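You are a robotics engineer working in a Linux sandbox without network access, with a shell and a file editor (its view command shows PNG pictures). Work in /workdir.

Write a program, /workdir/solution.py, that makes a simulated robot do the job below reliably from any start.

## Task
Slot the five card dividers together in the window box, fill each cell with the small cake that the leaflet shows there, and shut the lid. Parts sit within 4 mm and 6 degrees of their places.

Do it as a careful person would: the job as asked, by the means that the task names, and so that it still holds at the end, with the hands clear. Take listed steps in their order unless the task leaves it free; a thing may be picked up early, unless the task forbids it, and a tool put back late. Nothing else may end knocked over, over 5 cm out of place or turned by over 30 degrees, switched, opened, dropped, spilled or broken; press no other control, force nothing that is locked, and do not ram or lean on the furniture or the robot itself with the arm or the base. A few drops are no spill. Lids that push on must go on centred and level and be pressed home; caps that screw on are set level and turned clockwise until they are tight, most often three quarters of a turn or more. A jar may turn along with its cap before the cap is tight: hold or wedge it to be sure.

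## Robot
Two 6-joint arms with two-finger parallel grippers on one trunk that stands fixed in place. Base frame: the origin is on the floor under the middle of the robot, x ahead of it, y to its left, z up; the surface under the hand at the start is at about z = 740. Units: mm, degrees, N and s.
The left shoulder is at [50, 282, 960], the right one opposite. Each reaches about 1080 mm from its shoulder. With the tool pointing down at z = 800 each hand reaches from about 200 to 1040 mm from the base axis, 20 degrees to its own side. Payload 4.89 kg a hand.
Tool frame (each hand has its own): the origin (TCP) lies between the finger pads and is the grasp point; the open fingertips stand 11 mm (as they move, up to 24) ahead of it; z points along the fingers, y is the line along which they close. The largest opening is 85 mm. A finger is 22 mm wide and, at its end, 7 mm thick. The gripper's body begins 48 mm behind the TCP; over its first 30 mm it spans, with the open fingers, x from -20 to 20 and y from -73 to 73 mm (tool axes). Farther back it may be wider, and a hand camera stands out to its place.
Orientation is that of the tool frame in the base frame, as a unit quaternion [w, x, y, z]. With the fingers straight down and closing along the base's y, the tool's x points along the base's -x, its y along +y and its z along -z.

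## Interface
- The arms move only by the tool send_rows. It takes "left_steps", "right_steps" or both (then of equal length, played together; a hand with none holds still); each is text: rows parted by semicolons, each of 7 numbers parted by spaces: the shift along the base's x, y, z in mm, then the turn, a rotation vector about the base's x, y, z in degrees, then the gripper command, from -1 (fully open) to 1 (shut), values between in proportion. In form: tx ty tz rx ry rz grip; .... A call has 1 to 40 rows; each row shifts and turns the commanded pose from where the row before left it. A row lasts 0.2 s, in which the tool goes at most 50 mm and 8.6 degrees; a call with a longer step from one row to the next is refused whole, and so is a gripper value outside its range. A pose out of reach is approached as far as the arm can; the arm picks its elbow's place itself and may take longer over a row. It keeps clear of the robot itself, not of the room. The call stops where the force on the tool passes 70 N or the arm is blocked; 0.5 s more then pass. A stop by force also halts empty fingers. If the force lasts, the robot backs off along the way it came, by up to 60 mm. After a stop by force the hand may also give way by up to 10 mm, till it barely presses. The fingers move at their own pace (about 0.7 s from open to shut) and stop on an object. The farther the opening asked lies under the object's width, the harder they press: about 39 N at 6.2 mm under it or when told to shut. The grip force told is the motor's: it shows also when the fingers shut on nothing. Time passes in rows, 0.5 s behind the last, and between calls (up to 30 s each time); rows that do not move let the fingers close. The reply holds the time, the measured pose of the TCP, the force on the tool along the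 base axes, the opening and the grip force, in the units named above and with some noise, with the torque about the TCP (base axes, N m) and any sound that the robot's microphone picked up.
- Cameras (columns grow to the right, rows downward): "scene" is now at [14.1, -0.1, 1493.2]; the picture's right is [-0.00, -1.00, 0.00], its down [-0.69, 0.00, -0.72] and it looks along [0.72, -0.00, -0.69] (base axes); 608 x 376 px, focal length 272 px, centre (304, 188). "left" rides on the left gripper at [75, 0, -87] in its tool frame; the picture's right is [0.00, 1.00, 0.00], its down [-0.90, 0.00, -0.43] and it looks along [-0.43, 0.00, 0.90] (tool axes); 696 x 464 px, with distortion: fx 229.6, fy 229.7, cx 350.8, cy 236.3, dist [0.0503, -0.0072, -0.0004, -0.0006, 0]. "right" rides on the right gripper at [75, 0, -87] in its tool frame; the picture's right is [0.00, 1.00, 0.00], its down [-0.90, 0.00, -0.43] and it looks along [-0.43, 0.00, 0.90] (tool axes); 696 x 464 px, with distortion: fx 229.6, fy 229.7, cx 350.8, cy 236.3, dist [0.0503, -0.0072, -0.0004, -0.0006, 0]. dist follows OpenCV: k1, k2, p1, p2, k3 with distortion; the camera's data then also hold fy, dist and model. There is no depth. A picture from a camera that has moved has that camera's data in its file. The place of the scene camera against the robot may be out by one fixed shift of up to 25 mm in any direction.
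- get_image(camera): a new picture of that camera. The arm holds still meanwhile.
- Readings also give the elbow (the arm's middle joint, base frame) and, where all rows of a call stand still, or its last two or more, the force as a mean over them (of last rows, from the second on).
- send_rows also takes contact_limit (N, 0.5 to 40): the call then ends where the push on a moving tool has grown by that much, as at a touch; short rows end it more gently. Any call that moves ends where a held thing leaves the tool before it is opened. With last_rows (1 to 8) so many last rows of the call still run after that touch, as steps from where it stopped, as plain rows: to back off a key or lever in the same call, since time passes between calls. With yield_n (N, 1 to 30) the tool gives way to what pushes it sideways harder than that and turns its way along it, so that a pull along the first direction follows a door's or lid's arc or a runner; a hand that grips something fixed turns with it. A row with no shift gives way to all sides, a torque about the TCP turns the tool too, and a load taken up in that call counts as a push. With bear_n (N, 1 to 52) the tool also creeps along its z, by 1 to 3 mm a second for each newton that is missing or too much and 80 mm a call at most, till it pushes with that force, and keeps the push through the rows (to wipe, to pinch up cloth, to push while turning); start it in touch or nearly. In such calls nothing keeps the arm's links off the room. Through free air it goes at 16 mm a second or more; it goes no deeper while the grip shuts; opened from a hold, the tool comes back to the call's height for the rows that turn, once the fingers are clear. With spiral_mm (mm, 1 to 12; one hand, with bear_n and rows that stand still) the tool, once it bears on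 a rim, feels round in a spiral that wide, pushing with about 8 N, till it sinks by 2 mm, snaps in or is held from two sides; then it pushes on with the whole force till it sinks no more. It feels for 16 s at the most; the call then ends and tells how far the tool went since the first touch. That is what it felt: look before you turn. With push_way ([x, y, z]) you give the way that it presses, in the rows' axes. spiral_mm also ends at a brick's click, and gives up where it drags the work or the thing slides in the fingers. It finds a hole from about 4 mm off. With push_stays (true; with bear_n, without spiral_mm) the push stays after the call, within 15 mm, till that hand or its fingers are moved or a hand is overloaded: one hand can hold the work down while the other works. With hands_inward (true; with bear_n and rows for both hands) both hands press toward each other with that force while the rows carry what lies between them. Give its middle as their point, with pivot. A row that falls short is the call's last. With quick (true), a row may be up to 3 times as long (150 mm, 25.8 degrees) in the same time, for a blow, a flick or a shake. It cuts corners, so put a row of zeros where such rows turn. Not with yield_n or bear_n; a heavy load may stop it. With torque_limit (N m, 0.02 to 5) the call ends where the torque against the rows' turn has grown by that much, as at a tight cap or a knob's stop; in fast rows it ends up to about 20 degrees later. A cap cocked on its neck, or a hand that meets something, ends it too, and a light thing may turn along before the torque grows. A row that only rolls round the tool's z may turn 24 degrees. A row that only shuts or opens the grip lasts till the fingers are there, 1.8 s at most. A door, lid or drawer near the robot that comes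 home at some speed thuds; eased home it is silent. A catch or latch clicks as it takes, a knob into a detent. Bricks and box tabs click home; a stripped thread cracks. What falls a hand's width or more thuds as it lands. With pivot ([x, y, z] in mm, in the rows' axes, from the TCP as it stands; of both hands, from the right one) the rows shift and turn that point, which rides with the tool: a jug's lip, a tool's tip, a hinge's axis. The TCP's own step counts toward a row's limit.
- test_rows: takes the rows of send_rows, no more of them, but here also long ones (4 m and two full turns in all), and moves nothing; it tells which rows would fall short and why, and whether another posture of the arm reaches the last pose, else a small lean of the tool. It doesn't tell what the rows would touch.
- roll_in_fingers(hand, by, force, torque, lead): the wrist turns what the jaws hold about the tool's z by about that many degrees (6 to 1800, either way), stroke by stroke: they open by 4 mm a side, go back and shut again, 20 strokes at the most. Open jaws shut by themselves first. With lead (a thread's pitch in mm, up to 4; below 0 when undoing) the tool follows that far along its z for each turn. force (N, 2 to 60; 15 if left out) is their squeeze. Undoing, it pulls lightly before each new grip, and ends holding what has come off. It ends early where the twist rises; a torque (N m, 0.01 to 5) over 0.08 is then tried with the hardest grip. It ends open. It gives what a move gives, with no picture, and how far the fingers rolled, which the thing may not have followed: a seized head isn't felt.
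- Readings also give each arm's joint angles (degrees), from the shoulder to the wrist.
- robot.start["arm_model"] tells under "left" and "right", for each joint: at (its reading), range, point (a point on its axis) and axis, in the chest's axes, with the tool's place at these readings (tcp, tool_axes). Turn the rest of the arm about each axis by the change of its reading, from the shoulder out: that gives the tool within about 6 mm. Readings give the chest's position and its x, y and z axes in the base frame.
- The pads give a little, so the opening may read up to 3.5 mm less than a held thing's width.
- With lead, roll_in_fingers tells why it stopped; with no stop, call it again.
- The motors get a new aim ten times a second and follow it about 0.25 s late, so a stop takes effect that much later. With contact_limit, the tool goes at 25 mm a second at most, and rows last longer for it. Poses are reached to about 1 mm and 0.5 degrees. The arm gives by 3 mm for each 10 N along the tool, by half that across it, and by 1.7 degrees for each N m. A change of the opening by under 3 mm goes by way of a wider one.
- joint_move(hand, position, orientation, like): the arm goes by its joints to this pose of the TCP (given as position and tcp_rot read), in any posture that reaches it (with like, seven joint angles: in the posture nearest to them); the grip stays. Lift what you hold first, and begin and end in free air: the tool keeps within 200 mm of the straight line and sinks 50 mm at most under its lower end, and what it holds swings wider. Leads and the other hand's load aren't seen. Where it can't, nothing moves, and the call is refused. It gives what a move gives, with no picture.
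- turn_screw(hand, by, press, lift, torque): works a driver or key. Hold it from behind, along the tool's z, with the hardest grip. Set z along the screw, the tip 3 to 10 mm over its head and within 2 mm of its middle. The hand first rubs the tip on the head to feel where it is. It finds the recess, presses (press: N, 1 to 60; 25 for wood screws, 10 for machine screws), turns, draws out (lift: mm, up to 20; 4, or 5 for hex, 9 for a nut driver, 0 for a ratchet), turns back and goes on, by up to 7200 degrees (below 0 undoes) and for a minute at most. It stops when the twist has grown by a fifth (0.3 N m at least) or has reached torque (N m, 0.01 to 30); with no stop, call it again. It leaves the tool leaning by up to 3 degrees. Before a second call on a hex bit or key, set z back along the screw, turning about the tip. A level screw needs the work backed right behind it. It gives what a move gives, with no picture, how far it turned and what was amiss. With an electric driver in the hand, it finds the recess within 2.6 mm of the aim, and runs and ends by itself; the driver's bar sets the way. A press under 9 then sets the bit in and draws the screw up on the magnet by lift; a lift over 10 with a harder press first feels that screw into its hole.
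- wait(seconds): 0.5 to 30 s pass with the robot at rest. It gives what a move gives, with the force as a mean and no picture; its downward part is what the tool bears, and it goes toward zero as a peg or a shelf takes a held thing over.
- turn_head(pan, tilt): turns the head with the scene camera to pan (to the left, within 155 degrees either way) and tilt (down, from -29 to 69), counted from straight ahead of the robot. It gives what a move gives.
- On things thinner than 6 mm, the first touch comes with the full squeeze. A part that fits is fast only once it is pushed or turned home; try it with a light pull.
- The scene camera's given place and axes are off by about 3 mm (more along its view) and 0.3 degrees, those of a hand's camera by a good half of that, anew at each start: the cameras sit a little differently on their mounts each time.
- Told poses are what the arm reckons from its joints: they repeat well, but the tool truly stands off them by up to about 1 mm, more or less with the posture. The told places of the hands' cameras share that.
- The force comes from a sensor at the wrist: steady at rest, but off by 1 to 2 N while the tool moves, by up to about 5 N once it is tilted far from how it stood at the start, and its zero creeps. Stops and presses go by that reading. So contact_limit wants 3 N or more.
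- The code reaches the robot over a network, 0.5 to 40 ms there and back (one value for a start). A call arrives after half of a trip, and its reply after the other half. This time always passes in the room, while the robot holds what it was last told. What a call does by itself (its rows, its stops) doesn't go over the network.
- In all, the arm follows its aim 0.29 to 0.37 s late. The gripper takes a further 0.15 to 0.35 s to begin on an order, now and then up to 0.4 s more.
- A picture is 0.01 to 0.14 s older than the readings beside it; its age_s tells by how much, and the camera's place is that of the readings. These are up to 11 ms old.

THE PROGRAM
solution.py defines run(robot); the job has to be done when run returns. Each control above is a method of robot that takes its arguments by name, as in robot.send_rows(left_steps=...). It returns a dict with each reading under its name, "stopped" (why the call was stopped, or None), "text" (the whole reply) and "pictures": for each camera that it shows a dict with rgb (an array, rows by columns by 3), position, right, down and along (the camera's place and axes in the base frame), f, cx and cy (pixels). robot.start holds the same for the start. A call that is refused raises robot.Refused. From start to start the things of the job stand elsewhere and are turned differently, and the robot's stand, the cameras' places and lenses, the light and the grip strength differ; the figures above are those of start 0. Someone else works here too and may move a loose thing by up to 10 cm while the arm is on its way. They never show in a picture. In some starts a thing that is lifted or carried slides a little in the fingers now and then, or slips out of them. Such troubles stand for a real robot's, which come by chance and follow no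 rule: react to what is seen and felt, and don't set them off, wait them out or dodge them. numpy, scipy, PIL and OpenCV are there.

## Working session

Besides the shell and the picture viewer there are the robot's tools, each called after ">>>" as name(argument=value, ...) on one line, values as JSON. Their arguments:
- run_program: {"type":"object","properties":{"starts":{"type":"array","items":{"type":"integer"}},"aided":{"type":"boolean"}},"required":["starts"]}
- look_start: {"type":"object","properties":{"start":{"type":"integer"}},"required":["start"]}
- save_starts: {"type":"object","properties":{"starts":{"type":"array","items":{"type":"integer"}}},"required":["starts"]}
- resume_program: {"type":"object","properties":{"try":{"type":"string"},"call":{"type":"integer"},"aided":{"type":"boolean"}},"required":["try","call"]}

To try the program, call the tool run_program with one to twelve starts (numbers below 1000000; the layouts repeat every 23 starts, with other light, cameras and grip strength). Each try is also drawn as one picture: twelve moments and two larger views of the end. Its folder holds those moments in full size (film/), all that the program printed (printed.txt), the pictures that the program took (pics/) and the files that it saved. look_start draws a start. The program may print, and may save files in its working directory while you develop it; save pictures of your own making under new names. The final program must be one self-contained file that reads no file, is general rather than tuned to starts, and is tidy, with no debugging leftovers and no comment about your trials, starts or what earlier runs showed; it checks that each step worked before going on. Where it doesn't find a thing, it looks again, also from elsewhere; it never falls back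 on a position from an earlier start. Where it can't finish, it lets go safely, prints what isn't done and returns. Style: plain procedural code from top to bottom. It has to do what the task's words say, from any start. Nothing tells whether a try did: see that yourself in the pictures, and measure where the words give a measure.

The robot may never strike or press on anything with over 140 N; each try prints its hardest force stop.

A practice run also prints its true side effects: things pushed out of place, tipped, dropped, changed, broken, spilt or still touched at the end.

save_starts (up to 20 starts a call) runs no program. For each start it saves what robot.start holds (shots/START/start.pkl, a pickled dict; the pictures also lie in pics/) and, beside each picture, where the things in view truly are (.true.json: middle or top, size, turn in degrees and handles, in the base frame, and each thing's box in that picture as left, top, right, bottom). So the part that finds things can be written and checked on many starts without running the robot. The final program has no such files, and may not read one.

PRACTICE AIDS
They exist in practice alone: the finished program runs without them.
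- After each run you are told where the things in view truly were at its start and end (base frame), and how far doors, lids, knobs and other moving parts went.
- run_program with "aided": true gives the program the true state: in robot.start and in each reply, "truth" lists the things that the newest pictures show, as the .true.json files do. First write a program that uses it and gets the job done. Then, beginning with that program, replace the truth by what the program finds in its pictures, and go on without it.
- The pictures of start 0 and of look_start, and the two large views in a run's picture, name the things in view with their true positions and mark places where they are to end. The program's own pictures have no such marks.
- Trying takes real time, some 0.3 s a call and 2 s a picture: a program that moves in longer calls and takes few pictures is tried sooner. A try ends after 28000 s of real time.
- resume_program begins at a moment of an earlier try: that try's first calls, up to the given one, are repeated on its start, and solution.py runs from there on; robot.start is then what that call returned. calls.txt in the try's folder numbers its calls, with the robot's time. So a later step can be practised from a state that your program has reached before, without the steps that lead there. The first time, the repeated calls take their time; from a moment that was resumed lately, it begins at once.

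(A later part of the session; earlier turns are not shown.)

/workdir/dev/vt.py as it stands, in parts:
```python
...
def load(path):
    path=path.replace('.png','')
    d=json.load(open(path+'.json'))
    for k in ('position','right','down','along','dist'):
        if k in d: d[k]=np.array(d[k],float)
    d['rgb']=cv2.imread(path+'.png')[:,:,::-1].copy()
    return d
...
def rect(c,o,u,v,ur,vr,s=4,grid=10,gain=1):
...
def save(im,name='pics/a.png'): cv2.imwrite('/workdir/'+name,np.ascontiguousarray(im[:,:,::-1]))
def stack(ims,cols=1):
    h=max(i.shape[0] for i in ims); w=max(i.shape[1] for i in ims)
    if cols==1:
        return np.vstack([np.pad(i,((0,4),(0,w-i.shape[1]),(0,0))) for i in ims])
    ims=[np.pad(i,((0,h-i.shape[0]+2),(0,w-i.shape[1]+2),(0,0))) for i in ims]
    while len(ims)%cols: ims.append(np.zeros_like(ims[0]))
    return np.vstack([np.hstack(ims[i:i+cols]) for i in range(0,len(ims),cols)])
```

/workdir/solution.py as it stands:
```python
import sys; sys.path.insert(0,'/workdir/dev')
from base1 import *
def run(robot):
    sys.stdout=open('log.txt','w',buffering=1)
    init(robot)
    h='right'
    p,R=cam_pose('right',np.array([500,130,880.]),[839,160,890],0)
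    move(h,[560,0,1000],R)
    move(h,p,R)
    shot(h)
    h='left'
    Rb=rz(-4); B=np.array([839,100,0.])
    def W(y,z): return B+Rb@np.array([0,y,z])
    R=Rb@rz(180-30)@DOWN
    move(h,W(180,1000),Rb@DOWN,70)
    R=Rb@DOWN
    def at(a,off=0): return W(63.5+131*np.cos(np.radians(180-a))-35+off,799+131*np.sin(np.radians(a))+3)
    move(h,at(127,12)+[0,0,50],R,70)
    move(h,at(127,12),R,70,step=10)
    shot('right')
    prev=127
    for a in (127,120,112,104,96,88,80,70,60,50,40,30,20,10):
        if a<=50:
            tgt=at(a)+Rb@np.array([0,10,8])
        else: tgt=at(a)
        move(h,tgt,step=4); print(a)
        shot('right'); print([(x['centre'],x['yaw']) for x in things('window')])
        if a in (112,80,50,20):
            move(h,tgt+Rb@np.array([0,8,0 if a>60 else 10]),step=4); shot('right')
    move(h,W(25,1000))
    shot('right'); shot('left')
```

View /workdir/pics/a.png

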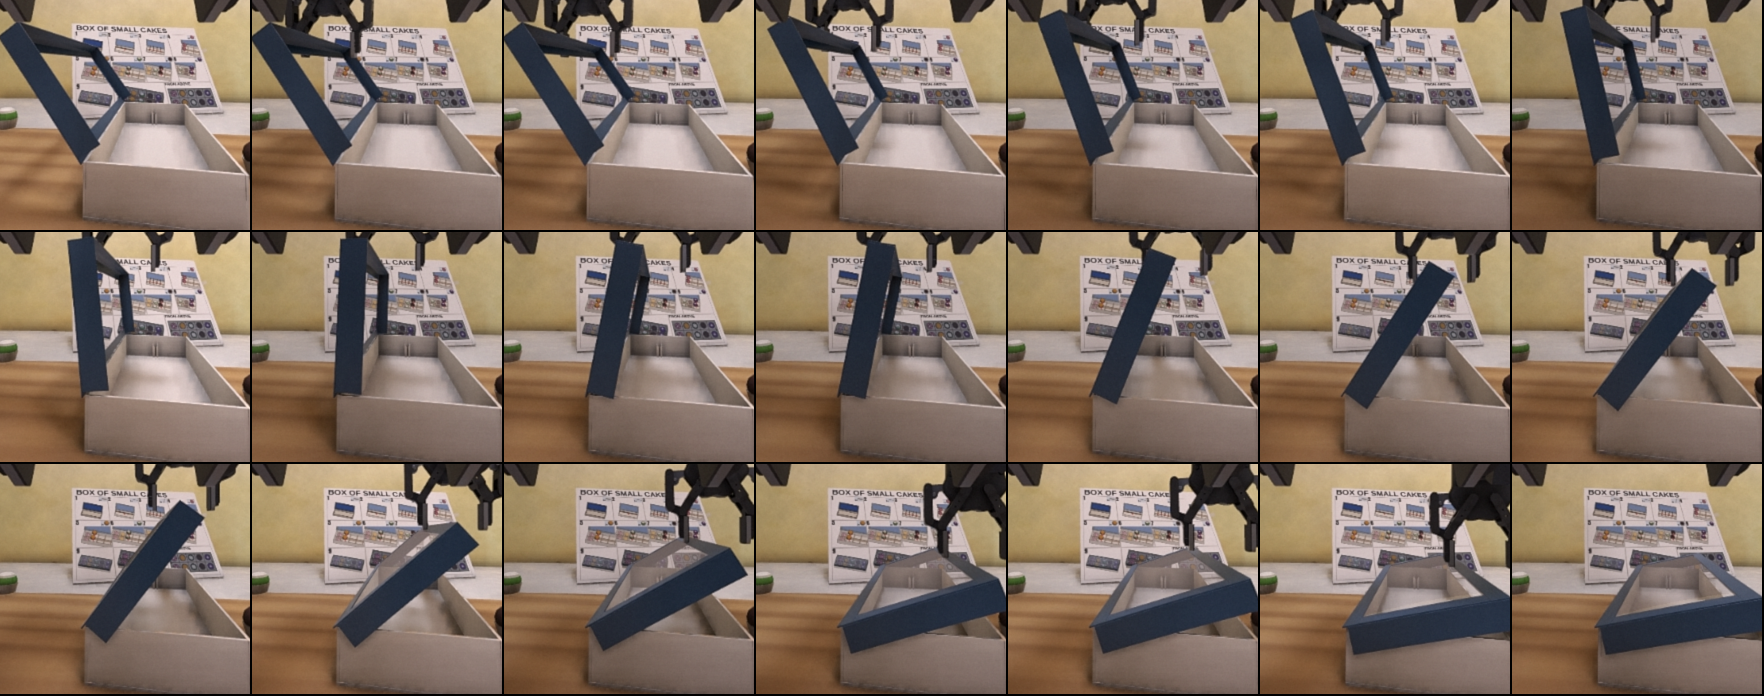

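```bash
cd /workdir
cat > dev/p0_head.py <<'EOF'
"""Packs a window box: slots in five card dividers, sets ten small cakes as the leaflet shows, shuts the lid.

Lengths are in mm, angles in degrees, all in the robot's base frame unless said otherwise.
A tool pose is (x, y, z, yaw, pitch): the fingers always close along a level line, yaw turns the tool about the
vertical, and pitch leans it about the closing line (0 is straight down, positive points it away from its camera).
The box frame has x along the box, y toward the hinge and z up from the table's base frame zero.
"""
import cv2
import numpy as np
from scipy import ndimage, optimize
from scipy.spatial.transform import Rotation

TABLE_Z = 740.0
BOARD_Z = TABLE_Z + 12.0
FLOOR_Z = BOARD_Z + 2.5
RIM_Z = BOARD_Z + 46.0
BOX_X, BOX_Y, WALL = 152.5, 63.5, 2.5
LID_LENGTH, LID_SKIRT, LID_OPEN = 131.0, 19.0, 127.0
LONG_CARD, SHORT_CARD, CARD_HEIGHT, CARD_THICK = 298.0, 120.0, 28.0, 3.0
SLOTS = (-90.0, -30.0, 30.0, 90.0)
CAKE_HEIGHT, CAKE_RADIUS = 38.0, 21.5
KINDS = ("steamed", "sesame", "coconut", "chocolate", "yam")
SIDE = {"left": 1.0, "right": -1.0}
OTHER = {"left": "right", "right": "left"}

state = {}


class Trouble(Exception):
    """A step did not work."""
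EOF
cat > dev/p1_geom.py <<'EOF'


# ---------------------------------------------------------------- geometry

def turn_z(angle):
    c, s = np.cos(np.radians(angle)), np.sin(np.radians(angle))
    return np.array([[c, -s, 0.0], [s, c, 0.0], [0.0, 0.0, 1.0]])


def heading(angle):
    return turn_z(angle)[:, 0]


def wrap(angle):
    return (angle + 180.0) % 360.0 - 180.0


def to_world(frame, points):
    """Points of a level frame (x, y, yaw) in the base frame."""
    return np.asarray(points, float) @ turn_z(frame[2]).T + [frame[0], frame[1], 0.0]


def to_frame(frame, points):
    return (np.asarray(points, float) - [frame[0], frame[1], 0.0]) @ turn_z(frame[2])


def tool_axes(poses):
    """Rotation matrices, whose columns are the tool's axes, of one tool pose or of many."""
    yaw, pitch = np.radians(np.asarray(poses)[..., 3]), np.radians(np.asarray(poses)[..., 4])
    cy, sy, cp, sp = np.cos(yaw), np.sin(yaw), np.cos(pitch), np.sin(pitch)
    x = np.stack([-cy * cp, -sy * cp, -sp], -1)
    y = np.stack([-sy, cy, 0.0 * cy], -1)
    z = np.stack([cy * sp, sy * sp, -cp], -1)
    return np.stack([x, y, z], -1)


def raised(pose, height):
    return np.asarray(pose, float) + [0.0, 0.0, height, 0.0, 0.0]


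def backed(pose, distance):
    """The pose drawn back along the fingers."""
    return np.asarray(pose, float) - np.append(tool_axes(pose)[:, 2] * distance, [0.0, 0.0])


def between(waypoints, step=12.0, turn=5.0):
    """Poses along straight lines through the waypoints, the first one included."""
    poses = [np.array(waypoints[:1], float)]
    for a, b in zip(waypoints[:-1], waypoints[1:]):
        change = np.asarray(b, float) - a
        count = int(max(1, np.ceil(np.linalg.norm(change[:3]) / step), np.ceil(np.linalg.norm(change[3:]) / turn)))
        poses.append(a + change * np.linspace(0, 1, count + 1)[1:, None])
    return np.vstack(poses)


# ---------------------------------------------------------------- the arms' reach

SHOULDER_X, SHOULDER_Y, SHOULDER_Z = 60.0, 420.0, 960.0
UPPER_ARM, FOREARM, WRIST_ASIDE, WRIST_LINK, WRIST_TO_TCP = 425.0, 392.0, 134.0, 100.0, 242.0


def arm_shape(hand, poses):
    """How the arm stands at tool poses: spare reach, wrist roll, nearness to a straight wrist, joint places."""
    poses = np.atleast_2d(poses)
    axes = tool_axes(poses)
    shoulder = np.array([SHOULDER_X, SIDE[hand] * SHOULDER_Y, SHOULDER_Z])
    wrist = poses[:, :3] - WRIST_TO_TCP * axes[:, :, 2]
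    away = wrist - shoulder
    radius = np.maximum(np.hypot(away[:, 0], away[:, 1]), WRIST_ASIDE + 1.0)
    swing = np.arctan2(away[:, 1], away[:, 0]) + SIDE[hand] * np.arcsin(WRIST_ASIDE / radius)
    outward = np.stack([np.cos(swing), np.sin(swing), 0.0 * swing], -1)
    across = np.stack([-np.sin(swing), np.cos(swing), 0.0 * swing], -1)
    link = np.cross(axes[:, :, 2], across)
    bend = np.linalg.norm(link, axis=1)
    link /= np.maximum(bend, 1e-6)[:, None]
    inner = wrist - WRIST_LINK * link
    forearm_end = inner + SIDE[hand] * (WRIST_ASIDE - 7.0) * across
    out, up = ((inner - shoulder) * outward).sum(1), inner[:, 2] - SHOULDER_Z
    span = np.hypot(out, up)
    cosine = np.clip((UPPER_ARM ** 2 + span ** 2 - FOREARM ** 2) / (2 * UPPER_ARM * span), -1, 1)
    rise = np.arctan2(up, out) + np.arccos(cosine)
    elbow = shoulder + UPPER_ARM * (np.cos(rise)[:, None] * outward + np.sin(rise)[:, None] * [0, 0, 1.0])
    roll = np.degrees(np.arctan2((axes[:, :, 1] * -link).sum(1), -(axes[:, :, 0] * link).sum(1)))
    roll += 360.0 * np.round((poses[:, 3] - np.degrees(swing) - roll) / 360.0)
    return {"spare": UPPER_ARM + FOREARM - span, "span": span, "roll": roll, "bend": bend, "link_up": link[:, 2],
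            "link_out": (link * outward).sum(1), "wrist": wrist, "inner": inner, "forearm_end": forearm_end,
            "elbow": elbow}


def reachable(hand, poses, spare=6.0):
    shape = arm_shape(hand, poses)
    return ((shape["spare"] > spare) & (shape["span"] > 260.0) & (abs(shape["roll"]) < 166.0)
            & (shape["bend"] > 0.45) & (shape["link_out"] > -0.2))
EOF
python3 - <<'EOF'
exec(open('dev/p0_head.py').read()+open('dev/p1_geom.py').read())
np.set_printoptions(suppress=True, precision=1, linewidth=160)
for h,p,J in [('left',[799.9,251.3,1049.8,0,0],[2.7,37.0,54.1,91.0,90.1,2.5,315.1,400.8,1299.9]),('left',[950,0,1050,0,50],[21.4,56.9,42.1,147.0,106.2,14.4]),('right',[720,-290,830,90,0],[-0.4,35.4,91.4,126.3,90,-90.6]),('right',[820.6,-21.3,951.1,0,0],[18.7,56.8,33.1,90,89.9,18.9]),('left',[1014.7,0.8,1020.3,0,47.2],[19.6,78.6,1.1,125.3,104,13.5]),('right',[858.1,-4.6,929.6,0,0],0),('right',[864.4,9.1,881.6,0,0],0)]:
    s=arm_shape(h,p); sp=s['span'][0]
    print(h,'spare %.1f roll %.1f bend %.1f elbow %.1f'%(s['spare'][0],s['roll'][0],np.degrees(np.arcsin(min(1,s['bend'][0]))),180-np.degrees(np.arccos(np.clip((425**2+392**2-sp**2)/(2*425*392),-1,1)))),s['elbow'],s['link_out'],J)
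EOF
```

```text
left spare 89.9 roll 2.7 bend 90.0 elbow 54.3 [[ 314.8  408.1 1300. ]] [1.] [2.7, 37.0, 54.1, 91.0, 90.1, 2.5, 315.1, 400.8, 1299.9]
left spare 55.2 roll 14.1 bend 73.8 elbow 42.4 [[ 390.8  290.4 1193.3]] [0.7] [21.4, 56.9, 42.1, 147.0, 106.2, 14.4]
right spare 246.7 roll 90.3 bend 90.0 elbow 91.6 [[ 305.4 -421.5 1307. ]] [1.] [-0.4, 35.4, 91.4, 126.3, 90, -90.6]
right spare 33.3 roll -18.7 bend 90.0 elbow 32.9 [[ 397.5 -305.9 1191.8]] [1.] [18.7, 56.8, 33.1, 90, 89.9, 18.9]
left spare -0.2 roll 13.6 bend 75.7 elbow 0.0 [[ 453.2  279.9 1039.8]] [0.7] [19.6, 78.6, 1.1, 125.3, 104, 13.5]
right spare -0.6 roll -18.9 bend 90.0 elbow 0.0 [[ 448.3 -286.8 1070. ]] [1.] 0
right spare -1.3 roll -19.6 bend 90.0 elbow 0.0 [[ 452.2 -280.1 1045. ]] [1.] 0
```

```bash
cd /workdir; cat > dev/p2_clear.py <<'EOF'


# ---------------------------------------------------------------- clearance

def tip_lead(width):
    """How far the fingertips stand ahead of the TCP at this opening."""
    return np.sqrt(57.0 ** 2 - (width / 2 - 6.0) ** 2) - 33.0


def hand_balls(width):
    """The hand as balls (x, y, z, radius) in the tool frame."""
    tip, balls = tip_lead(width), []
    for side in (-1, 1):
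        for x in (-7.5, 0.0, 7.5):
            balls += [(x, side * (width / 2 + 3.5), tip - back, 3.6) for back in (3.5, 10, 18, 26, 34)]
        balls += [(0, side * (width / 2 + 5), tip - 18, 8), (0, side * (width / 2 + 7), tip - 32, 10)]
        for x in (-8.0, 8.0):
            balls += [(x, side * (width / 2 + 14), tip - 48, 12), (x, side * (width * 0.3 + 34), tip - 66, 13)]
        balls += [(0, side * 50, -72, 21), (0, side * 22, -68, 22)]
    balls += [(0, 0, z, 44) for z in (-110, -145, -180)] + [(-48, 0, -110, 24), (48, 0, -115, 22)]
    balls += [(80, y, -97, 24) for y in (-12, 12)]
    return np.array(balls, float)


def block(frame, middle, half, lean=0.0):
    """An obstacle: a cuboid given in a level frame and leaned about that frame's x."""
    axes = turn_z(frame[2]) @ Rotation.from_euler("x", -lean, degrees=True).as_matrix()
    return to_world(frame, middle), axes, np.array(half, float)


def lid_point(x, along, above, angle):
    """A point of the lid in the box frame: so far from the hinge along the lid and so far outside its top."""
    c, s = np.cos(np.radians(angle)), np.sin(np.radians(angle))
    x, along, above = np.broadcast_arrays(x, along, above)
    return np.stack([x, BOX_Y - along * c + above * s, RIM_Z + 1.0 + along * s + above * c], -1)


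def lid_blocks(box, angle):
    middle, side = LID_LENGTH / 2, LID_SKIRT / 2
    return [block(box, lid_point(0, middle, 0, angle), (BOX_X + 4, middle, 2), angle),
            block(box, lid_point(0, LID_LENGTH - 1, 1 - side, angle), (BOX_X + 4, 2, side + 1), angle),
            block(box, lid_point(BOX_X + 2, middle, 1 - side, angle), (2, middle, side + 1), angle),
            block(box, lid_point(-BOX_X - 2, middle, 1 - side, angle), (2, middle, side + 1), angle)]


def obstacles(skip=(), box=None):
    """All that is known to stand on the table, but for the things in skip ("box", "lid", "table" or records)."""
    def kept(thing):
        return not any(thing is other or (isinstance(thing, str) and thing == other) for other in skip)

    level = (0.0, 0.0, 0.0)
    blocks = [block(level, (1450, 0, 900), (300, 900, 400)), block(level, (800, 760, 1000), (600, 130, 600))]
    box = state.get("box") if box is None else box
    if kept("table"):
        blocks.append(block(level, (1100, 0, TABLE_Z - 50), (560, 900, 50)))
        if "board" in state:
            blocks.append(block(state["board"], (0, 0, TABLE_Z), (*state["board_half"], BOARD_Z - TABLE_Z)))
    if box is not None and kept("box"):
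        blocks.append(block(box, (0, 0, RIM_Z - 23), (BOX_X, BOX_Y, 23)))
    if box is not None and kept("lid"):
        blocks += lid_blocks(box, state["lid"])
    for card in state.get("cards", ()):
        if kept(card) and card["where"] == "rack":
            blocks.append(block(card["frame"], (0, 0, BOARD_Z + 14), (card["length"] / 2, 3, 14)))
    for cake in state.get("cakes", ()):
        if kept(cake) and cake["where"] == "table":
            for yaw in (0.0, 45.0):
                blocks.append(block((*cake["middle"][:2], yaw), (0, 0, cake["middle"][2]), (19, 19, 21)))
    return blocks


def gaps(points, radii, blocks):
    """Least distance from balls (rows: poses, columns: balls) to the obstacles, for each row."""
    least = np.full(points.shape[0], 1e3)
    low, high = points.min((0, 1)) - 110.0, points.max((0, 1)) + 110.0
    for middle, axes, half in blocks:
        extent = abs(axes) @ half
        if np.any(middle + extent < low) or np.any(middle - extent > high):
            continue
        beyond = abs((points - middle) @ axes) - half
        distance = np.linalg.norm(np.maximum(beyond, 0), axis=-1) + np.minimum(beyond.max(-1), 0)
        least = np.minimum(least, (distance - radii).min(1))
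    return least


def clearance(hand, poses, width, blocks, load=None):
    """Room between the obstacles and the hand, its load (balls in the tool frame) and the wrist, at each pose."""
    poses = np.atleast_2d(poses)
    balls = hand_balls(width) if load is None else np.vstack([hand_balls(width), load])
    points = poses[:, None, :3] + balls[:, :3] @ tool_axes(poses).transpose(0, 2, 1)
    shape = arm_shape(hand, poses)
    wrist, inner, end, elbow = (shape[name] for name in ("wrist", "inner", "forearm_end", "elbow"))
    arm = np.stack([wrist, 1.25 * wrist - 0.25 * inner, inner, (inner + end) / 2, end, 0.7 * end + 0.3 * elbow], 1)
    return gaps(np.concatenate([points, arm], 1), np.append(balls[:, 3], [62, 50, 66, 50, 62, 50]), blocks)
EOF
cat > dev/p3_move.py <<'EOF'


# ---------------------------------------------------------------- moving

def measured(hand):
    """The TCP's place and axes as last read."""
    reading = state["reading"]
    w, x, y, z = reading[hand + "_tcp_rot"]
    return np.array(reading[hand + "_position"], float), Rotation.from_quat([x, y, z, w]).as_matrix()


def take_measured_pose(hand):
    """After a stop the robot's commanded pose is where the tool stands."""
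    place, axes = measured(hand)
    old_yaw = state["pose"][hand][3]
    yaw = old_yaw + wrap(np.degrees(np.arctan2(-axes[0, 1], axes[1, 1])) - old_yaw)
    pitch = np.degrees(np.arctan2(axes[:, 2] @ heading(yaw), -axes[2, 2]))
    state["aim"][hand] = (place, axes)
    state["pose"][hand] = np.array([*place, yaw, pitch])


def begin(robot):
    state.clear()
    state.update(robot=robot, reading=robot.start, aim={}, pose={}, width={}, load={}, mount={}, lid=LID_OPEN)
    for hand in SIDE:
        state["pose"][hand] = np.zeros(5)
        state["width"][hand] = 85.0
        state["load"][hand] = None
        state["mount"][hand] = np.zeros(3)
        take_measured_pose(hand)


def play(hand, poses, **options):
    """One row for each pose. Returns why the robot stopped short, or None."""
    command = float(np.clip(1.0 - state["width"][hand] / 42.5, -1.0, 1.0))
    for first in range(0, len(poses), 40):
        rows = []
        place, axes = state["aim"][hand]
        for pose in poses[first:first + 40]:
            turn = Rotation.from_matrix(tool_axes(pose) @ axes.T).as_rotvec(degrees=True)
            rows.append(" ".join("%.4f" % value for value in (*(pose[:3] - place), *turn, command)))
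            place, axes = np.array(pose[:3]), tool_axes(pose)
        state["reading"] = state["robot"].send_rows(**{hand + "_steps": "; ".join(rows)}, **options)
        state["aim"][hand], state["pose"][hand] = (place, axes), np.array(pose, float)
        if state["reading"]["stopped"]:
            take_measured_pose(hand)
            return state["reading"]["stopped"]
    return None


def grip_force(hand):
    return state["reading"][hand + "_grip_force"]


def opening(hand):
    return state["reading"][hand + "_gripper_width"]


def push_on(hand):
    return np.array(state["reading"][hand + "_contact_force"], float)


def glide(hand, waypoints, step=40.0, turn=7.5):
    """Goes through the waypoints on straight lines; a stop on the way is trouble."""
    poses = between([state["pose"][hand], *waypoints], step, turn)[1:]
    stop = play(hand, poses)
    if stop:
        raise Trouble("the %s hand was stopped: %s" % (hand, stop))


def feel(hand, goal, limit, step=2.0):
    """Creeps to the goal or to a touch. Tells whether it touched."""
    return play(hand, between([state["pose"][hand], goal], step, 1.0)[1:], contact_limit=limit) is not None


def set_opening(hand, width):
    """Moves the fingers and waits till they rest."""
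    state["width"][hand] = width
    for _ in range(4):
        stop = play(hand, [state["pose"][hand]])
        if not stop and (abs(opening(hand) - width) < 1.6 or grip_force(hand) > 1.0):
            break


def within_reach(hand, pose, spare=15.0):
    """The pose, drawn toward the shoulder as far as the arm needs."""
    pose = np.array(pose, float)
    inward = np.array([SHOULDER_X, SIDE[hand] * SHOULDER_Y]) - pose[:2]
    for _ in range(4):
        pose[:2] += inward / np.linalg.norm(inward) * max(0.0, spare - arm_shape(hand, pose)["spare"][0]) * 1.15
    return pose


def plan_route(hand, start, goal, width, blocks, load=None):
    """Waypoints from start to goal through free air, as low as is safe; None if there are none."""
    ends = clearance(hand, [start, goal], width, blocks, load)
    routes = [[goal]]
    for height in (830, 860, 890, 930, 970, 1010, 1060, 1120):
        for draw_back in (False, True):
            vias = []
            for pose in (start, goal):
                rise = max(0.0, height - pose[2])
                slant = max(0.5, np.cos(np.radians(pose[4])))
                vias.append(within_reach(hand, backed(pose, rise / slant) if draw_back else raised(pose, rise)))
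            routes.append([*vias, goal])
            level = [within_reach(hand, [*via[:4], 0.0], 40.0) for via in vias]
            routes.append([vias[0], *level, vias[1], goal])
    for route in routes:
        poses = between([start, *route], 15.0, 6.0)
        if not reachable(hand, poses[1:], 3.0).all():
            continue
        way = np.append(0.0, np.cumsum(np.linalg.norm(np.diff(poses * [1, 1, 1, 2, 2], axis=0), axis=1)))
        needed = np.minimum(22.0, np.minimum(ends[0] + 0.15 * way, ends[1] + 0.15 * (way[-1] - way)) - 2.5)
        if np.all(clearance(hand, poses, width, blocks, load) >= needed):
            return route
    return None


def rest_pose(hand):
    return np.array([450.0, SIDE[hand] * 320.0, 1060.0, 0.0, 0.0])


def travel(hand, goal, width=None, skip=(), alone=True):
    """Goes to the goal round all known things, with the other hand out of the way."""
    other = OTHER[hand]
    if alone and np.linalg.norm(state["pose"][other] - rest_pose(other)) > 20.0:
        travel(other, rest_pose(other), alone=False)
    start, goal = state["pose"][hand], np.asarray(goal, float)
    widest = state["width"][hand] if width is None else max(width, state["width"][hand])
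    route = plan_route(hand, start, goal, widest, obstacles(skip), state["load"][hand])
    if route is None:
        raise Trouble("the %s hand finds no way to %s" % (hand, np.round(goal)))
    if width is not None:
        state["width"][hand] = width
    poses, corner = [], start
    for via in route:
        if np.linalg.norm(via - corner) > 0.01:
            poses += [*between([corner, via], 40.0, 7.5)[1:], via]
        corner = via
    stop = play(hand, poses or [goal])
    if stop:
        raise Trouble("the %s hand was stopped: %s" % (hand, stop))
    if np.linalg.norm(measured(hand)[0] - goal[:3]) > 1.8:
        play(hand, [goal] * 3)
    if np.linalg.norm(measured(hand)[0] - goal[:3]) > 4.0:
        take_measured_pose(hand)
        raise Trouble("the %s hand fell short of %s" % (hand, np.round(goal)))
EOF
cat > dev/devtools.py <<'EOF'
# development-only helpers (appended after the parts by build.py)
import sys, json, pickle, time, traceback
np.set_printoptions(suppress=True, precision=1, linewidth=200)
def truth_world(T):
    b=[t for t in T if t['name']=='window box'][0]
    state['box']=np.array([*b['centre'][:2],b['yaw']])
    state['cards']=[{'frame':np.array([*t['centre'][:2],t['yaw']]),'length':t['size'][0],'where':'rack'} for t in T if 'divider' in t['name']]
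    state['cakes']=[{'kind':t['name'].split()[0],'middle':np.array(t['centre']),'where':'table','tilt':t['tilt'],'yaw':t['yaw']} for t in T if t['name'].split()[0] in KINDS]
DATA=[]
def snap(hand,tag,cam=None):
    r=state['robot'].get_image(camera=cam or hand); p=dict(r['pictures'][cam or hand]); p.pop('rgb')
    DATA.append(dict(tag=tag,hand=hand,pose=state['pose'][hand].copy(),meas=measured(hand),width=opening(hand),cam=p,truth=r.get('truth')))
    pickle.dump(DATA,open('data.pkl','wb'))
EOF
cat > dev/build.py <<'EOF'
import sys,glob
parts=sorted(glob.glob('/workdir/dev/p[0-9]*.py'))
args=sys.argv[1:]
s=''.join(open(p).read() for p in parts)
for a in args: s+='\n\n'+open('/workdir/dev/'+a).read()
open('/workdir/solution.py','w').write(s)
compile(s,'solution.py','exec')
EOF
cat > dev/x_collect.py <<'EOF'
def look_pose(hand, target, yaw, pitch, dist):
    pose=np.array([0,0,0,yaw,pitch],float); A=tool_axes(pose)
    pose[:3]=np.array(target)-A@(np.array([75,0,-87.])+dist*np.array([-0.43,0,0.903]))
    return pose
def run(robot):
    sys.stdout=open('log.txt','w',buffering=1)
    begin(robot); truth_world(robot.start['truth'])
    for hand in ('left','right'):
        s=SIDE[hand]
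        for x,y in ((740,350),(880,350),(880,110),(740,110)):
            travel(hand,[x,s*y,1010,0,10]); snap(hand,'survey')
        travel(hand,[930,s*70,1060,0,40]); snap(hand,'leaflet')
    rng=np.random.default_rng(int(abs(state['box'].sum())))
    cakes=[c for c in state['cakes'] if c['tilt']>5]
    up=[c for c in state['cakes'] if c['tilt']<=5]
    cakes+=[up[i] for i in rng.permutation(len(up))[:3]]
    cakes.sort(key=lambda c:c['middle'][1])
    for c in cakes:
        hand='left' if c['middle'][1]>0 else 'right'
        n=0
        for yaw in (-55,55,0):
            for pitch in ((15,25,35,45) if yaw else (0,15,25,35)):
                p=look_pose(hand,c['middle'],yaw,pitch,175)
                if reachable(hand,p)[0] and clearance(hand,p,85,obstacles())[0]>10:
                    try: travel(hand,p); snap(hand,'cake %s %s %s'%(c['kind'],c['middle'],c['tilt']))
                    except Trouble as e: print(e)
                    break
    b=state['box']; hand='right' if b[1]<50 else 'left'
    for yaw in (-60,0,60):
        for pitch in (0,15,30):
            p=look_pose(hand,[b[0],b[1],790],yaw,pitch,290)
            if reachable(hand,p)[0] and clearance(hand,p,85,obstacles())[0]>10:
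                try: travel(hand,p); snap(hand,'box')
                except Trouble as e: print(e)
                break
    for i in (0,2):
        f=state['cards'][i]['frame']
        for p in ([f[0],f[1],870,0,0],[f[0],f[1]-20,880,90,0]):
            p=np.array(p,float)
            if reachable('right',p)[0] and clearance('right',p,85,obstacles())[0]>10:
                try: travel('right',p); snap('right','rack')
                except Trouble as e: print(e)
EOF
python3 dev/build.py devtools.py x_collect.py
```

```text
(no output)
```

>>> run_program(starts=[5,15,17], aided=true)

```text
start 5: the program ran to its end; ended at 93 s after 64 calls; force stops 0; side effects: none; picture: runs/010_start5/film.png
truly, at the start (base frame, mm): window box middle [893.0, 76.0, 775.0], turned 1.0 degrees; long divider middle [888.0, -160.0, 766.0], turned 0.0 degrees; short divider middle [813.0, -198.0, 766.0], turned 0.0 degrees; short divider middle [813.0, -236.0, 766.0], turned 0.0 degrees; short divider middle [813.0, -274.0, 766.0], turned 0.0 degrees; short divider middle [813.0, -312.0, 766.0], turned 0.0 degrees; steamed cake middle [754.0, 331.0, 771.0], turned -13.0 degrees; steamed cake middle [928.0, 423.0, 759.0], turned -84.0 degrees; sesame ball middle [923.0, -402.0, 759.0], turned 110.0 degrees; sesame ball middle [1014.0, 470.0, 761.0], turned 63.0 degrees; coconut cake middle [734.0, 410.0, 764.0], turned -108.0 degrees; coconut cake middle [806.0, -361.0, 759.0], turned -118.0 degrees; chocolate cake middle [808.0, 210.0, 771.0], turned 67.0 degrees; chocolate cake middle [961.0, 316.0, 771.0], turned 24.0 degrees; yam cake middle [912.0, -297.0, 771.0], turned -178.0 degrees; yam cake middle [862.0, -35.0, 771.0], turned 109.0 degrees
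truly, at the end (base frame, mm): window box middle [893.0, 76.0, 775.0], turned 1.0 degrees; long divider middle [888.0, -160.0, 766.0], turned 0.0 degrees; short divider middle [813.0, -198.0, 766.0], turned 0.0 degrees; short divider middle [813.0, -236.0, 766.0], turned 0.0 degrees; short divider middle [813.0, -274.0, 766.0], turned 0.0 degrees; short divider middle [813.0, -312.0, 766.0], turned 0.0 degrees; steamed cake middle [754.0, 331.0, 771.0], turned -13.0 degrees; steamed cake middle [928.0, 423.0, 759.0], turned -84.0 degrees; sesame ball middle [923.0, -402.0, 759.0], turned 110.0 degrees; sesame ball middle [1014.0, 470.0, 761.0], turned 63.0 degrees; coconut cake middle [734.0, 410.0, 764.0], turned -108.0 degrees; coconut cake middle [806.0, -361.0, 759.0], turned -118.0 degrees; chocolate cake middle [808.0, 210.0, 771.0], turned 67.0 degrees; chocolate cake middle [961.0, 316.0, 771.0], turned 24.0 degrees; yam cake middle [912.0, -297.0, 771.0], turned -178.0 degrees; yam cake middle [862.0, -35.0, 771.0], turned 109.0 degrees

start 15: the program ran to its end; ended at 97 s after 66 calls; force stops 0; side effects: none; picture: runs/010_start15/film.png
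truly, at the start (base frame, mm): window box middle [822.0, 27.0, 775.0], turned 157.0 degrees; long divider middle [788.0, -160.0, 766.0], turned 0.0 degrees; short divider middle [713.0, -198.0, 766.0], turned 0.0 degrees; short divider middle [713.0, -236.0, 766.0], turned 0.0 degrees; short divider middle [713.0, -274.0, 766.0], turned 0.0 degrees; short divider middle [713.0, -312.0, 766.0], turned 0.0 degrees; steamed cake middle [895.0, 415.0, 759.0], turned -116.0 degrees; steamed cake middle [732.0, 411.0, 764.0], turned 170.0 degrees; sesame ball middle [920.0, -373.0, 759.0], turned 130.0 degrees; sesame ball middle [1016.0, 351.0, 759.0], turned -99.0 degrees; coconut cake middle [709.0, 341.0, 771.0], turned -4.0 degrees; coconut cake middle [712.0, -393.0, 759.0], turned -171.0 degrees; chocolate cake middle [1024.0, 281.0, 761.0], turned -114.0 degrees; chocolate cake middle [812.0, 414.0, 759.0], turned -24.0 degrees; yam cake middle [852.0, -262.0, 771.0], turned 161.0 degrees; yam cake middle [812.0, -383.0, 759.0], turned -44.0 degrees
truly, at the end (base frame, mm): window box middle [822.0, 27.0, 775.0], turned 157.0 degrees; long divider middle [788.0, -160.0, 766.0], turned 0.0 degrees; short divider middle [713.0, -198.0, 766.0], turned 0.0 degrees; short divider middle [713.0, -236.0, 766.0], turned 0.0 degrees; short divider middle [713.0, -274.0, 766.0], turned 0.0 degrees; short divider middle [713.0, -312.0, 766.0], turned 0.0 degrees; steamed cake middle [895.0, 415.0, 759.0], turned -116.0 degrees; steamed cake middle [732.0, 411.0, 764.0], turned 170.0 degrees; sesame ball middle [920.0, -373.0, 759.0], turned 130.0 degrees; sesame ball middle [1016.0, 351.0, 759.0], turned -99.0 degrees; coconut cake middle [709.0, 341.0, 771.0],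 turned -4.0 degrees; coconut cake middle [712.0, -393.0, 759.0], turned -171.0 degrees; chocolate cake middle [1024.0, 281.0, 761.0], turned -114.0 degrees; chocolate cake middle [812.0, 414.0, 759.0], turned -24.0 degrees; yam cake middle [852.0, -262.0, 771.0], turned 161.0 degrees; yam cake middle [812.0, -383.0, 759.0], turned -44.0 degrees

start 17: the program ran to its end; ended at 92 s after 63 calls; force stops 0; side effects: none; picture: runs/010_start17/film.png
truly, at the start (base frame, mm): window box middle [879.0, -112.0, 775.0], turned 27.0 degrees; long divider middle [788.0, -260.0, 766.0], turned 0.0 degrees; short divider middle [713.0, -298.0, 766.0], turned 0.0 degrees; short divider middle [713.0, -336.0, 766.0], turned 0.0 degrees; short divider middle [713.0, -374.0, 766.0], turned 0.0 degrees; short divider middle [713.0, -412.0, 766.0], turned 0.0 degrees; steamed cake middle [919.0, 327.0, 761.0], turned -47.0 degrees; steamed cake middle [1024.0, 174.0, 759.0], turned 6.0 degrees; sesame ball middle [977.0, -460.0, 759.0], turned -28.0 degrees; sesame ball middle [945.0, 111.0, 771.0], turned 47.0 degrees; coconut cake middle [789.0, 202.0, 771.0], turned -104.0 degrees; coconut cake middle [780.0, -469.0, 759.0], turned 111.0 degrees; chocolate cake middle [666.0, 164.0, 771.0], turned 20.0 degrees; chocolate cake middle [766.0, 276.0, 771.0], turned 16.0 degrees; yam cake middle [936.0, -315.0, 771.0], turned -141.0 degrees; yam cake middle [656.0, -179.0, 771.0], turned -37.0 degrees
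truly, at the end (base frame, mm): window box middle [879.0, -112.0, 775.0], turned 27.0 degrees; long divider middle [788.0, -260.0, 766.0], turned 0.0 degrees; short divider middle [713.0, -298.0, 766.0], turned 0.0 degrees; short divider middle [713.0, -336.0, 766.0], turned 0.0 degrees; short divider middle [713.0, -374.0, 766.0], turned 0.0 degrees; short divider middle [713.0, -412.0, 766.0], turned 0.0 degrees; steamed cake middle [919.0, 327.0, 761.0], turned -47.0 degrees; steamed cake middle [1024.0, 174.0, 759.0], turned 6.0 degrees; sesame ball middle [977.0, -460.0, 759.0], turned -28.0 degrees; sesame ball middle [945.0, 111.0, 771.0], turned 47.0 degrees; coconut cake middle [789.0, 202.0, 771.0], turned -104.0 degrees; coconut cake middle [780.0, -469.0, 759.0], turned 111.0 degrees; chocolate cake middle [666.0, 164.0, 771.0], turned 20.0 degrees; chocolate cake middle [766.0, 276.0, 771.0], turned 16.0 degrees; yam cake middle [936.0, -315.0, 771.0], turned -141.0 degrees; yam cake middle [656.0, -179.0, 771.0], turned -37.0 degrees
truly, parts that move: window box lid turns from 0 (shut) to 125 (open) degrees: 125.7 at the start, 125.7 to 125.7 on the way, 125.7 at the end
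```

```bash
cd /workdir; ls runs; cat runs/01[0-2]*/log.txt
```

```text
003_start1
004_start9
005_start9
006_start9
007_start9
008_start19
009_start19
010_start15
010_start17
010_start5
the left hand finds no way to [778. 217. 840. -55.  15.]
the left hand finds no way to [778. 187. 840.  55.  15.]
the left hand finds no way to [789. 202. 842.   0.   0.]
```

```bash
cd /workdir; cat >> dev/vt.py <<'EOF'
import pickle,glob,os
def records(run):
    D=pickle.load(open(f'/workdir/runs/{run}/data.pkl','rb'))
    f=sorted([x for x in glob.glob(f'/workdir/runs/{run}/pics/*.png') if not os.path.basename(x).startswith('000_')],key=lambda x:int(os.path.basename(x).split('_')[0]))
    assert len(f)==len(D),(len(f),len(D))
    for d,x in zip(D,f): d['cam']['rgb']=cv2.imread(x)[:,:,::-1].copy(); d['file']=x
    return D
EOF
python3 - <<'EOF'
import sys; sys.path.insert(0,'dev')
from vt import *
D=records('010_start15')
save(stack([D[i]['cam']['rgb'][:400] for i in (0,1,2,4,7,8)],2))
ims=[]
for r in ('010_start5','010_start15','010_start17'):
    for d in records(r):
        if d['tag'].startswith('cake') and not d['tag'].endswith(' 0'):
            ims.append(cv2.resize(d['cam']['rgb'][186:286,301:401],None,fx=2,fy=2,interpolation=cv2.INTER_CUBIC)); cv2.putText(ims[-1],d['tag'].split()[-1]+' '+str(d['pose'][3:]),(2,12),0,0.4,(255,0,0))
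save(stack(ims,7),'pics/b.png')
EOF
```

```text
(no output)
```

View /workdir/pics/a.png

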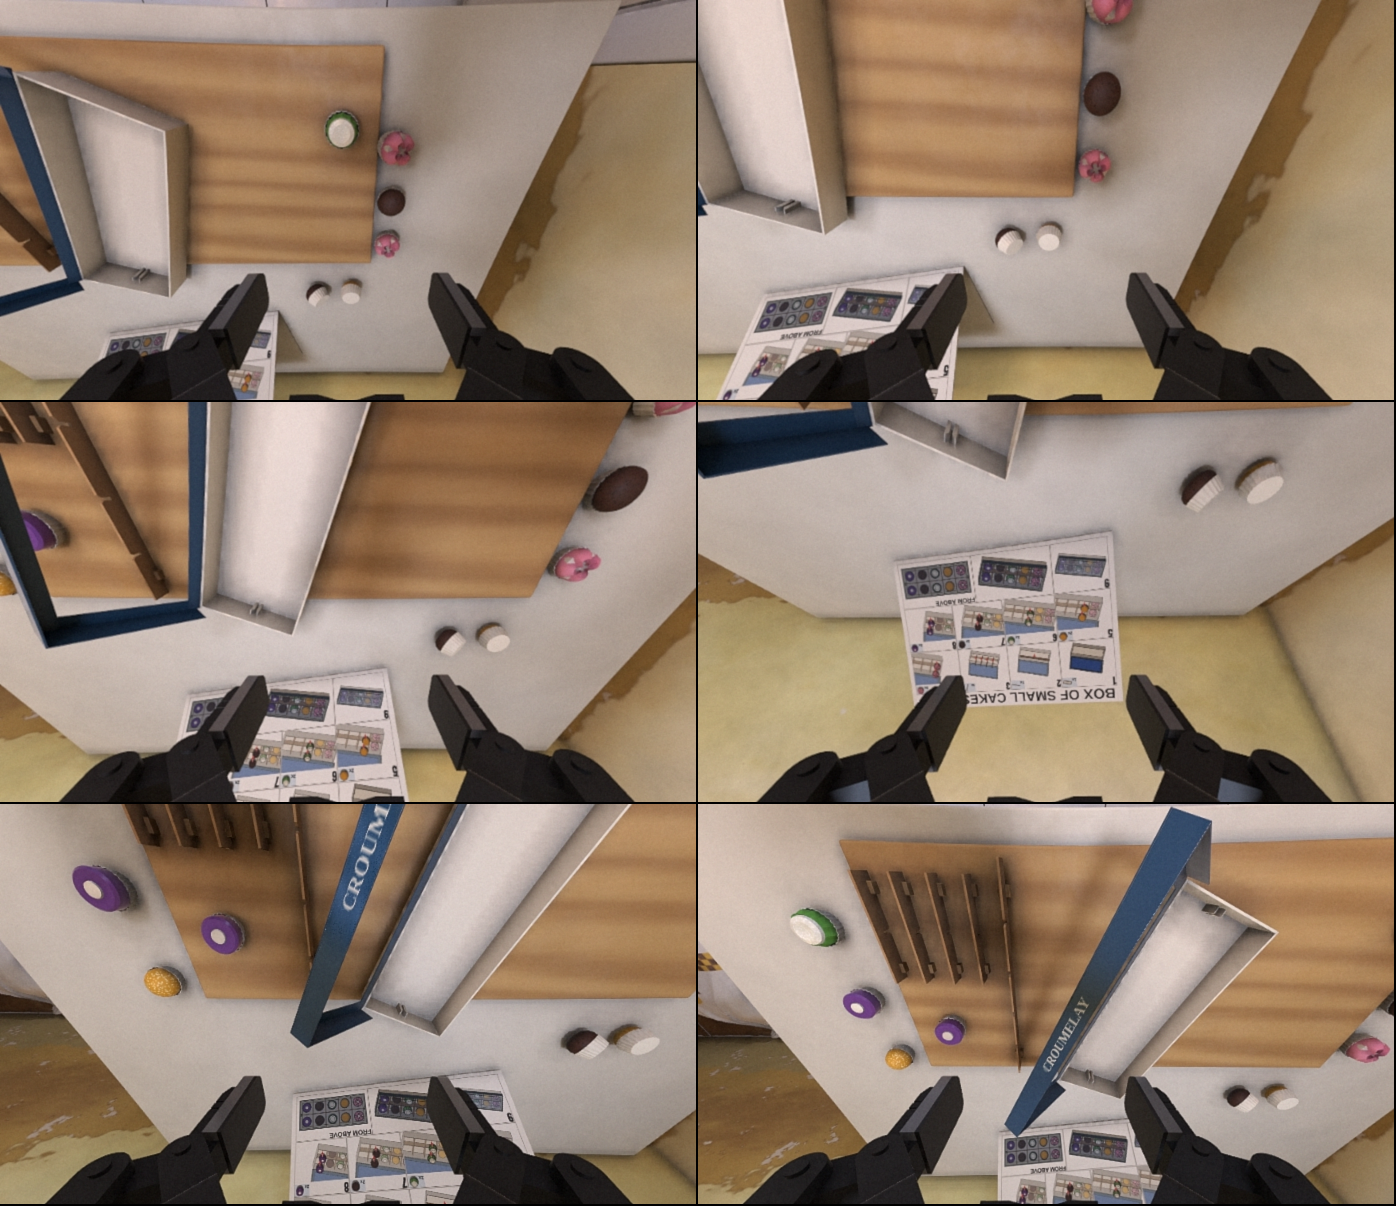

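View /workdir/pics/b.png

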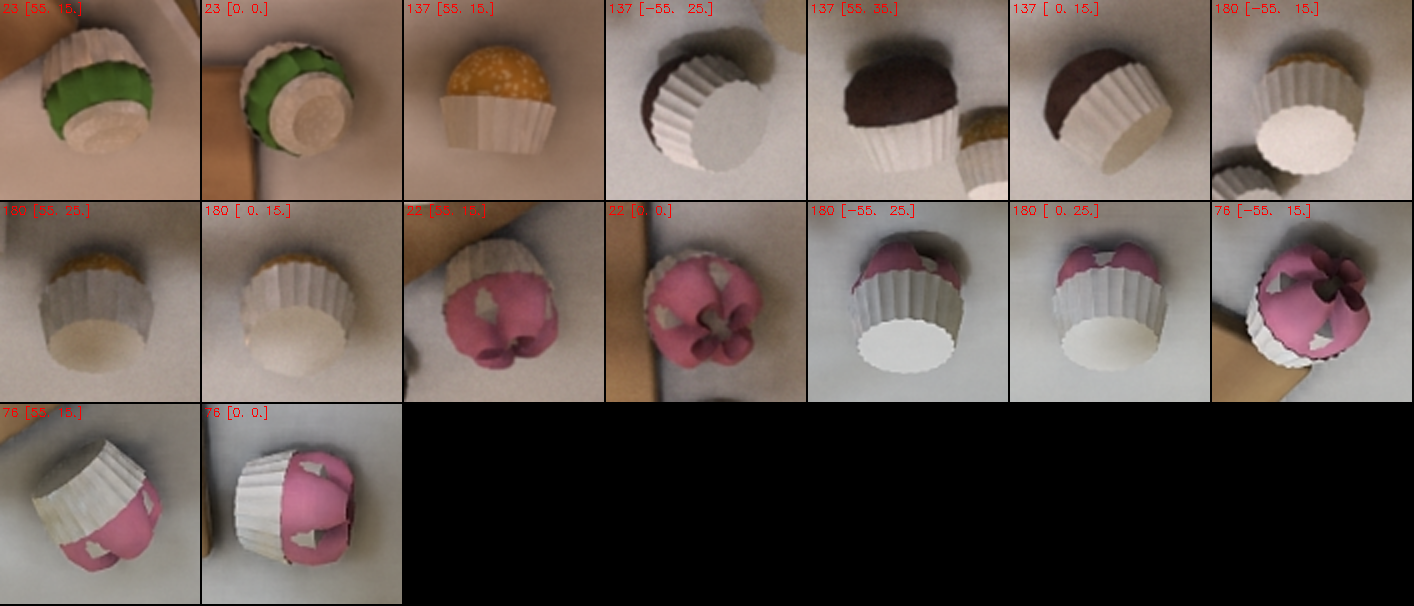

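```bash
cd /workdir
cat > dev/x_geom.py <<'EOF'
def cam_at(place,yaw,pitch):
    pose=np.array([0,0,0,yaw,pitch],float); pose[:3]=np.array(place)-tool_axes(pose)@np.array([75,0,-87.]); return pose
def run(robot):
    sys.stdout=open('log.txt','w',buffering=1)
    begin(robot); truth_world(robot.start['truth'])
    for i in (1,5,9,3,6):
        c=state['cakes'][i]; hand='left' if c['middle'][1]>0 else 'right'
        p=cam_at(c['middle']+[-130,0,25],0,72)
        print(c,p,reachable(hand,p),clearance(hand,p,85,obstacles()))
        try: travel(hand,p); snap(hand,'side '+c['kind'])
        except Trouble as e: print(e)
    travel('right',[700,-100,1000,90,0])
    travel('left',cam_at([700,120,1030],-90,62),alone=False)
    for w in (85,56,44,37,20,3):
        set_opening('right',w); snap('right','hand',cam='left'); snap('right','own')
    glide('right',[[700,-100,1000,0,0]]); snap('right','hand',cam='left')
EOF
python3 dev/build.py devtools.py x_geom.py
```

```text
(no output)
```

>>> run_program(starts=[9], aided=true)

```text
start 9: the program ran to its end; ended at 41 s after 36 calls; force stops 0; side effects: none; picture: runs/011_start9/film.png
truly, at the start (base frame, mm): window box middle [866.0, -20.0, 775.0], turned -90.0 degrees; long divider middle [788.0, -210.0, 766.0], turned 0.0 degrees; short divider middle [713.0, -248.0, 766.0], turned 0.0 degrees; short divider middle [713.0, -286.0, 766.0], turned 0.0 degrees; short divider middle [713.0, -324.0, 766.0], turned 0.0 degrees; short divider middle [713.0, -362.0, 766.0], turned 0.0 degrees; steamed cake middle [681.0, 308.0, 771.0], turned 154.0 degrees; steamed cake middle [637.0, 7.0, 771.0], turned -41.0 degrees; sesame ball middle [882.0, -434.0, 759.0], turned -140.0 degrees; sesame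 ball middle [729.0, 87.0, 771.0], turned 53.0 degrees; coconut cake middle [940.0, 317.0, 771.0], turned -136.0 degrees; coconut cake middle [665.0, -131.0, 771.0], turned -25.0 degrees; chocolate cake middle [673.0, 204.0, 771.0], turned -104.0 degrees; chocolate cake middle [758.0, 183.0, 771.0], turned 166.0 degrees; yam cake middle [917.0, -270.0, 771.0], turned 8.0 degrees; yam cake middle [742.0, -77.0, 771.0], turned 164.0 degrees
truly, at the end (base frame, mm): window box middle [866.0, -20.0, 775.0], turned -90.0 degrees; long divider middle [788.0, -210.0, 766.0], turned 0.0 degrees; short divider middle [713.0, -248.0, 766.0], turned 0.0 degrees; short divider middle [713.0, -286.0, 766.0], turned 0.0 degrees; short divider middle [713.0, -324.0, 766.0], turned 0.0 degrees; short divider middle [713.0, -362.0, 766.0], turned 0.0 degrees; steamed cake middle [681.0, 308.0, 771.0], turned 154.0 degrees; steamed cake middle [637.0, 7.0, 771.0], turned -41.0 degrees; sesame ball middle [882.0, -434.0, 759.0], turned -140.0 degrees; sesame ball middle [729.0, 87.0, 771.0], turned 53.0 degrees; coconut cake middle [940.0, 317.0, 771.0], turned -136.0 degrees; coconut cake middle [665.0, -131.0, 771.0], turned -25.0 degrees; chocolate cake middle [673.0, 204.0, 771.0], turned -104.0 degrees; chocolate cake middle [758.0, 183.0, 771.0], turned 166.0 degrees; yam cake middle [917.0, -270.0, 771.0], turned 8.0 degrees; yam cake middle [742.0, -77.0, 771.0], turned 164.0 degrees
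```

```bash
cd /workdir; cut -c1-250 runs/011*/log.txt; python3 - <<'EOF'
import sys; sys.path.insert(0,'dev')
from vt import *
D=records('011_start9')
ims=[]
for d in D:
    if d['tag'].startswith('side'):
        c=min([t for t in d['truth'] if t['name'].startswith(d['tag'][5:])],key=lambda t:np.linalg.norm(t['centre']-d['pose'][:3]))['centre']
        ims.append(rect(d['cam'],[c[0],c[1],752],[0,1,0],[0,0,-1],(-26,26),(-44,6),6,grid=5))
save(stack(ims,5))
ims=[]
H=[d for d in D if d['tag']=='hand']
for d in [H[0],H[2],H[5]]:
    ims.append(rect(d['cam'],d['meas'][0]+[0,11,0],[1,0,0],[0,0,-1],(-5,75),(-100,30),5,gain=2.5))
ims.append(rect(H[-1]['cam'],d['meas'][0],[1,0,0],[0,0,-1],(-110,60),(-150,30),3.6,gain=2.5))
save(np.hstack([i[:648] for i in ims]),'pics/b.png')
EOF
```

```text
{'kind': 'steamed', 'middle': array([637.,   7., 771.]), 'where': 'table', 'tilt': 0, 'yaw': -41.0} [612.9   7.  840.4   0.   72. ] [ True] [43.9]
{'kind': 'coconut', 'middle': array([ 665., -131.,  771.]), 'where': 'table', 'tilt': 0, 'yaw': -25.0} [ 640.9 -131.   840.4    0.    72. ] [ True] [32.7]
{'kind': 'yam', 'middle': array([742., -77., 771.]), 'where': 'table', 'tilt': 0, 'yaw': 164.0} [717.9 -77.  840.4   0.   72. ] [ True] [24.4]
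{'kind': 'sesame', 'middle': array([729.,  87., 771.]), 'where': 'table', 'tilt': 0, 'yaw': 53.0} [704.9  87.  840.4   0.   72. ] [ True] [30.1]
{'kind': 'chocolate', 'middle': array([673., 204., 771.]), 'where': 'table', 'tilt': 0, 'yaw': -104.0} [648.9 204.  840.4   0.   72. ] [ True] [30.9]
```

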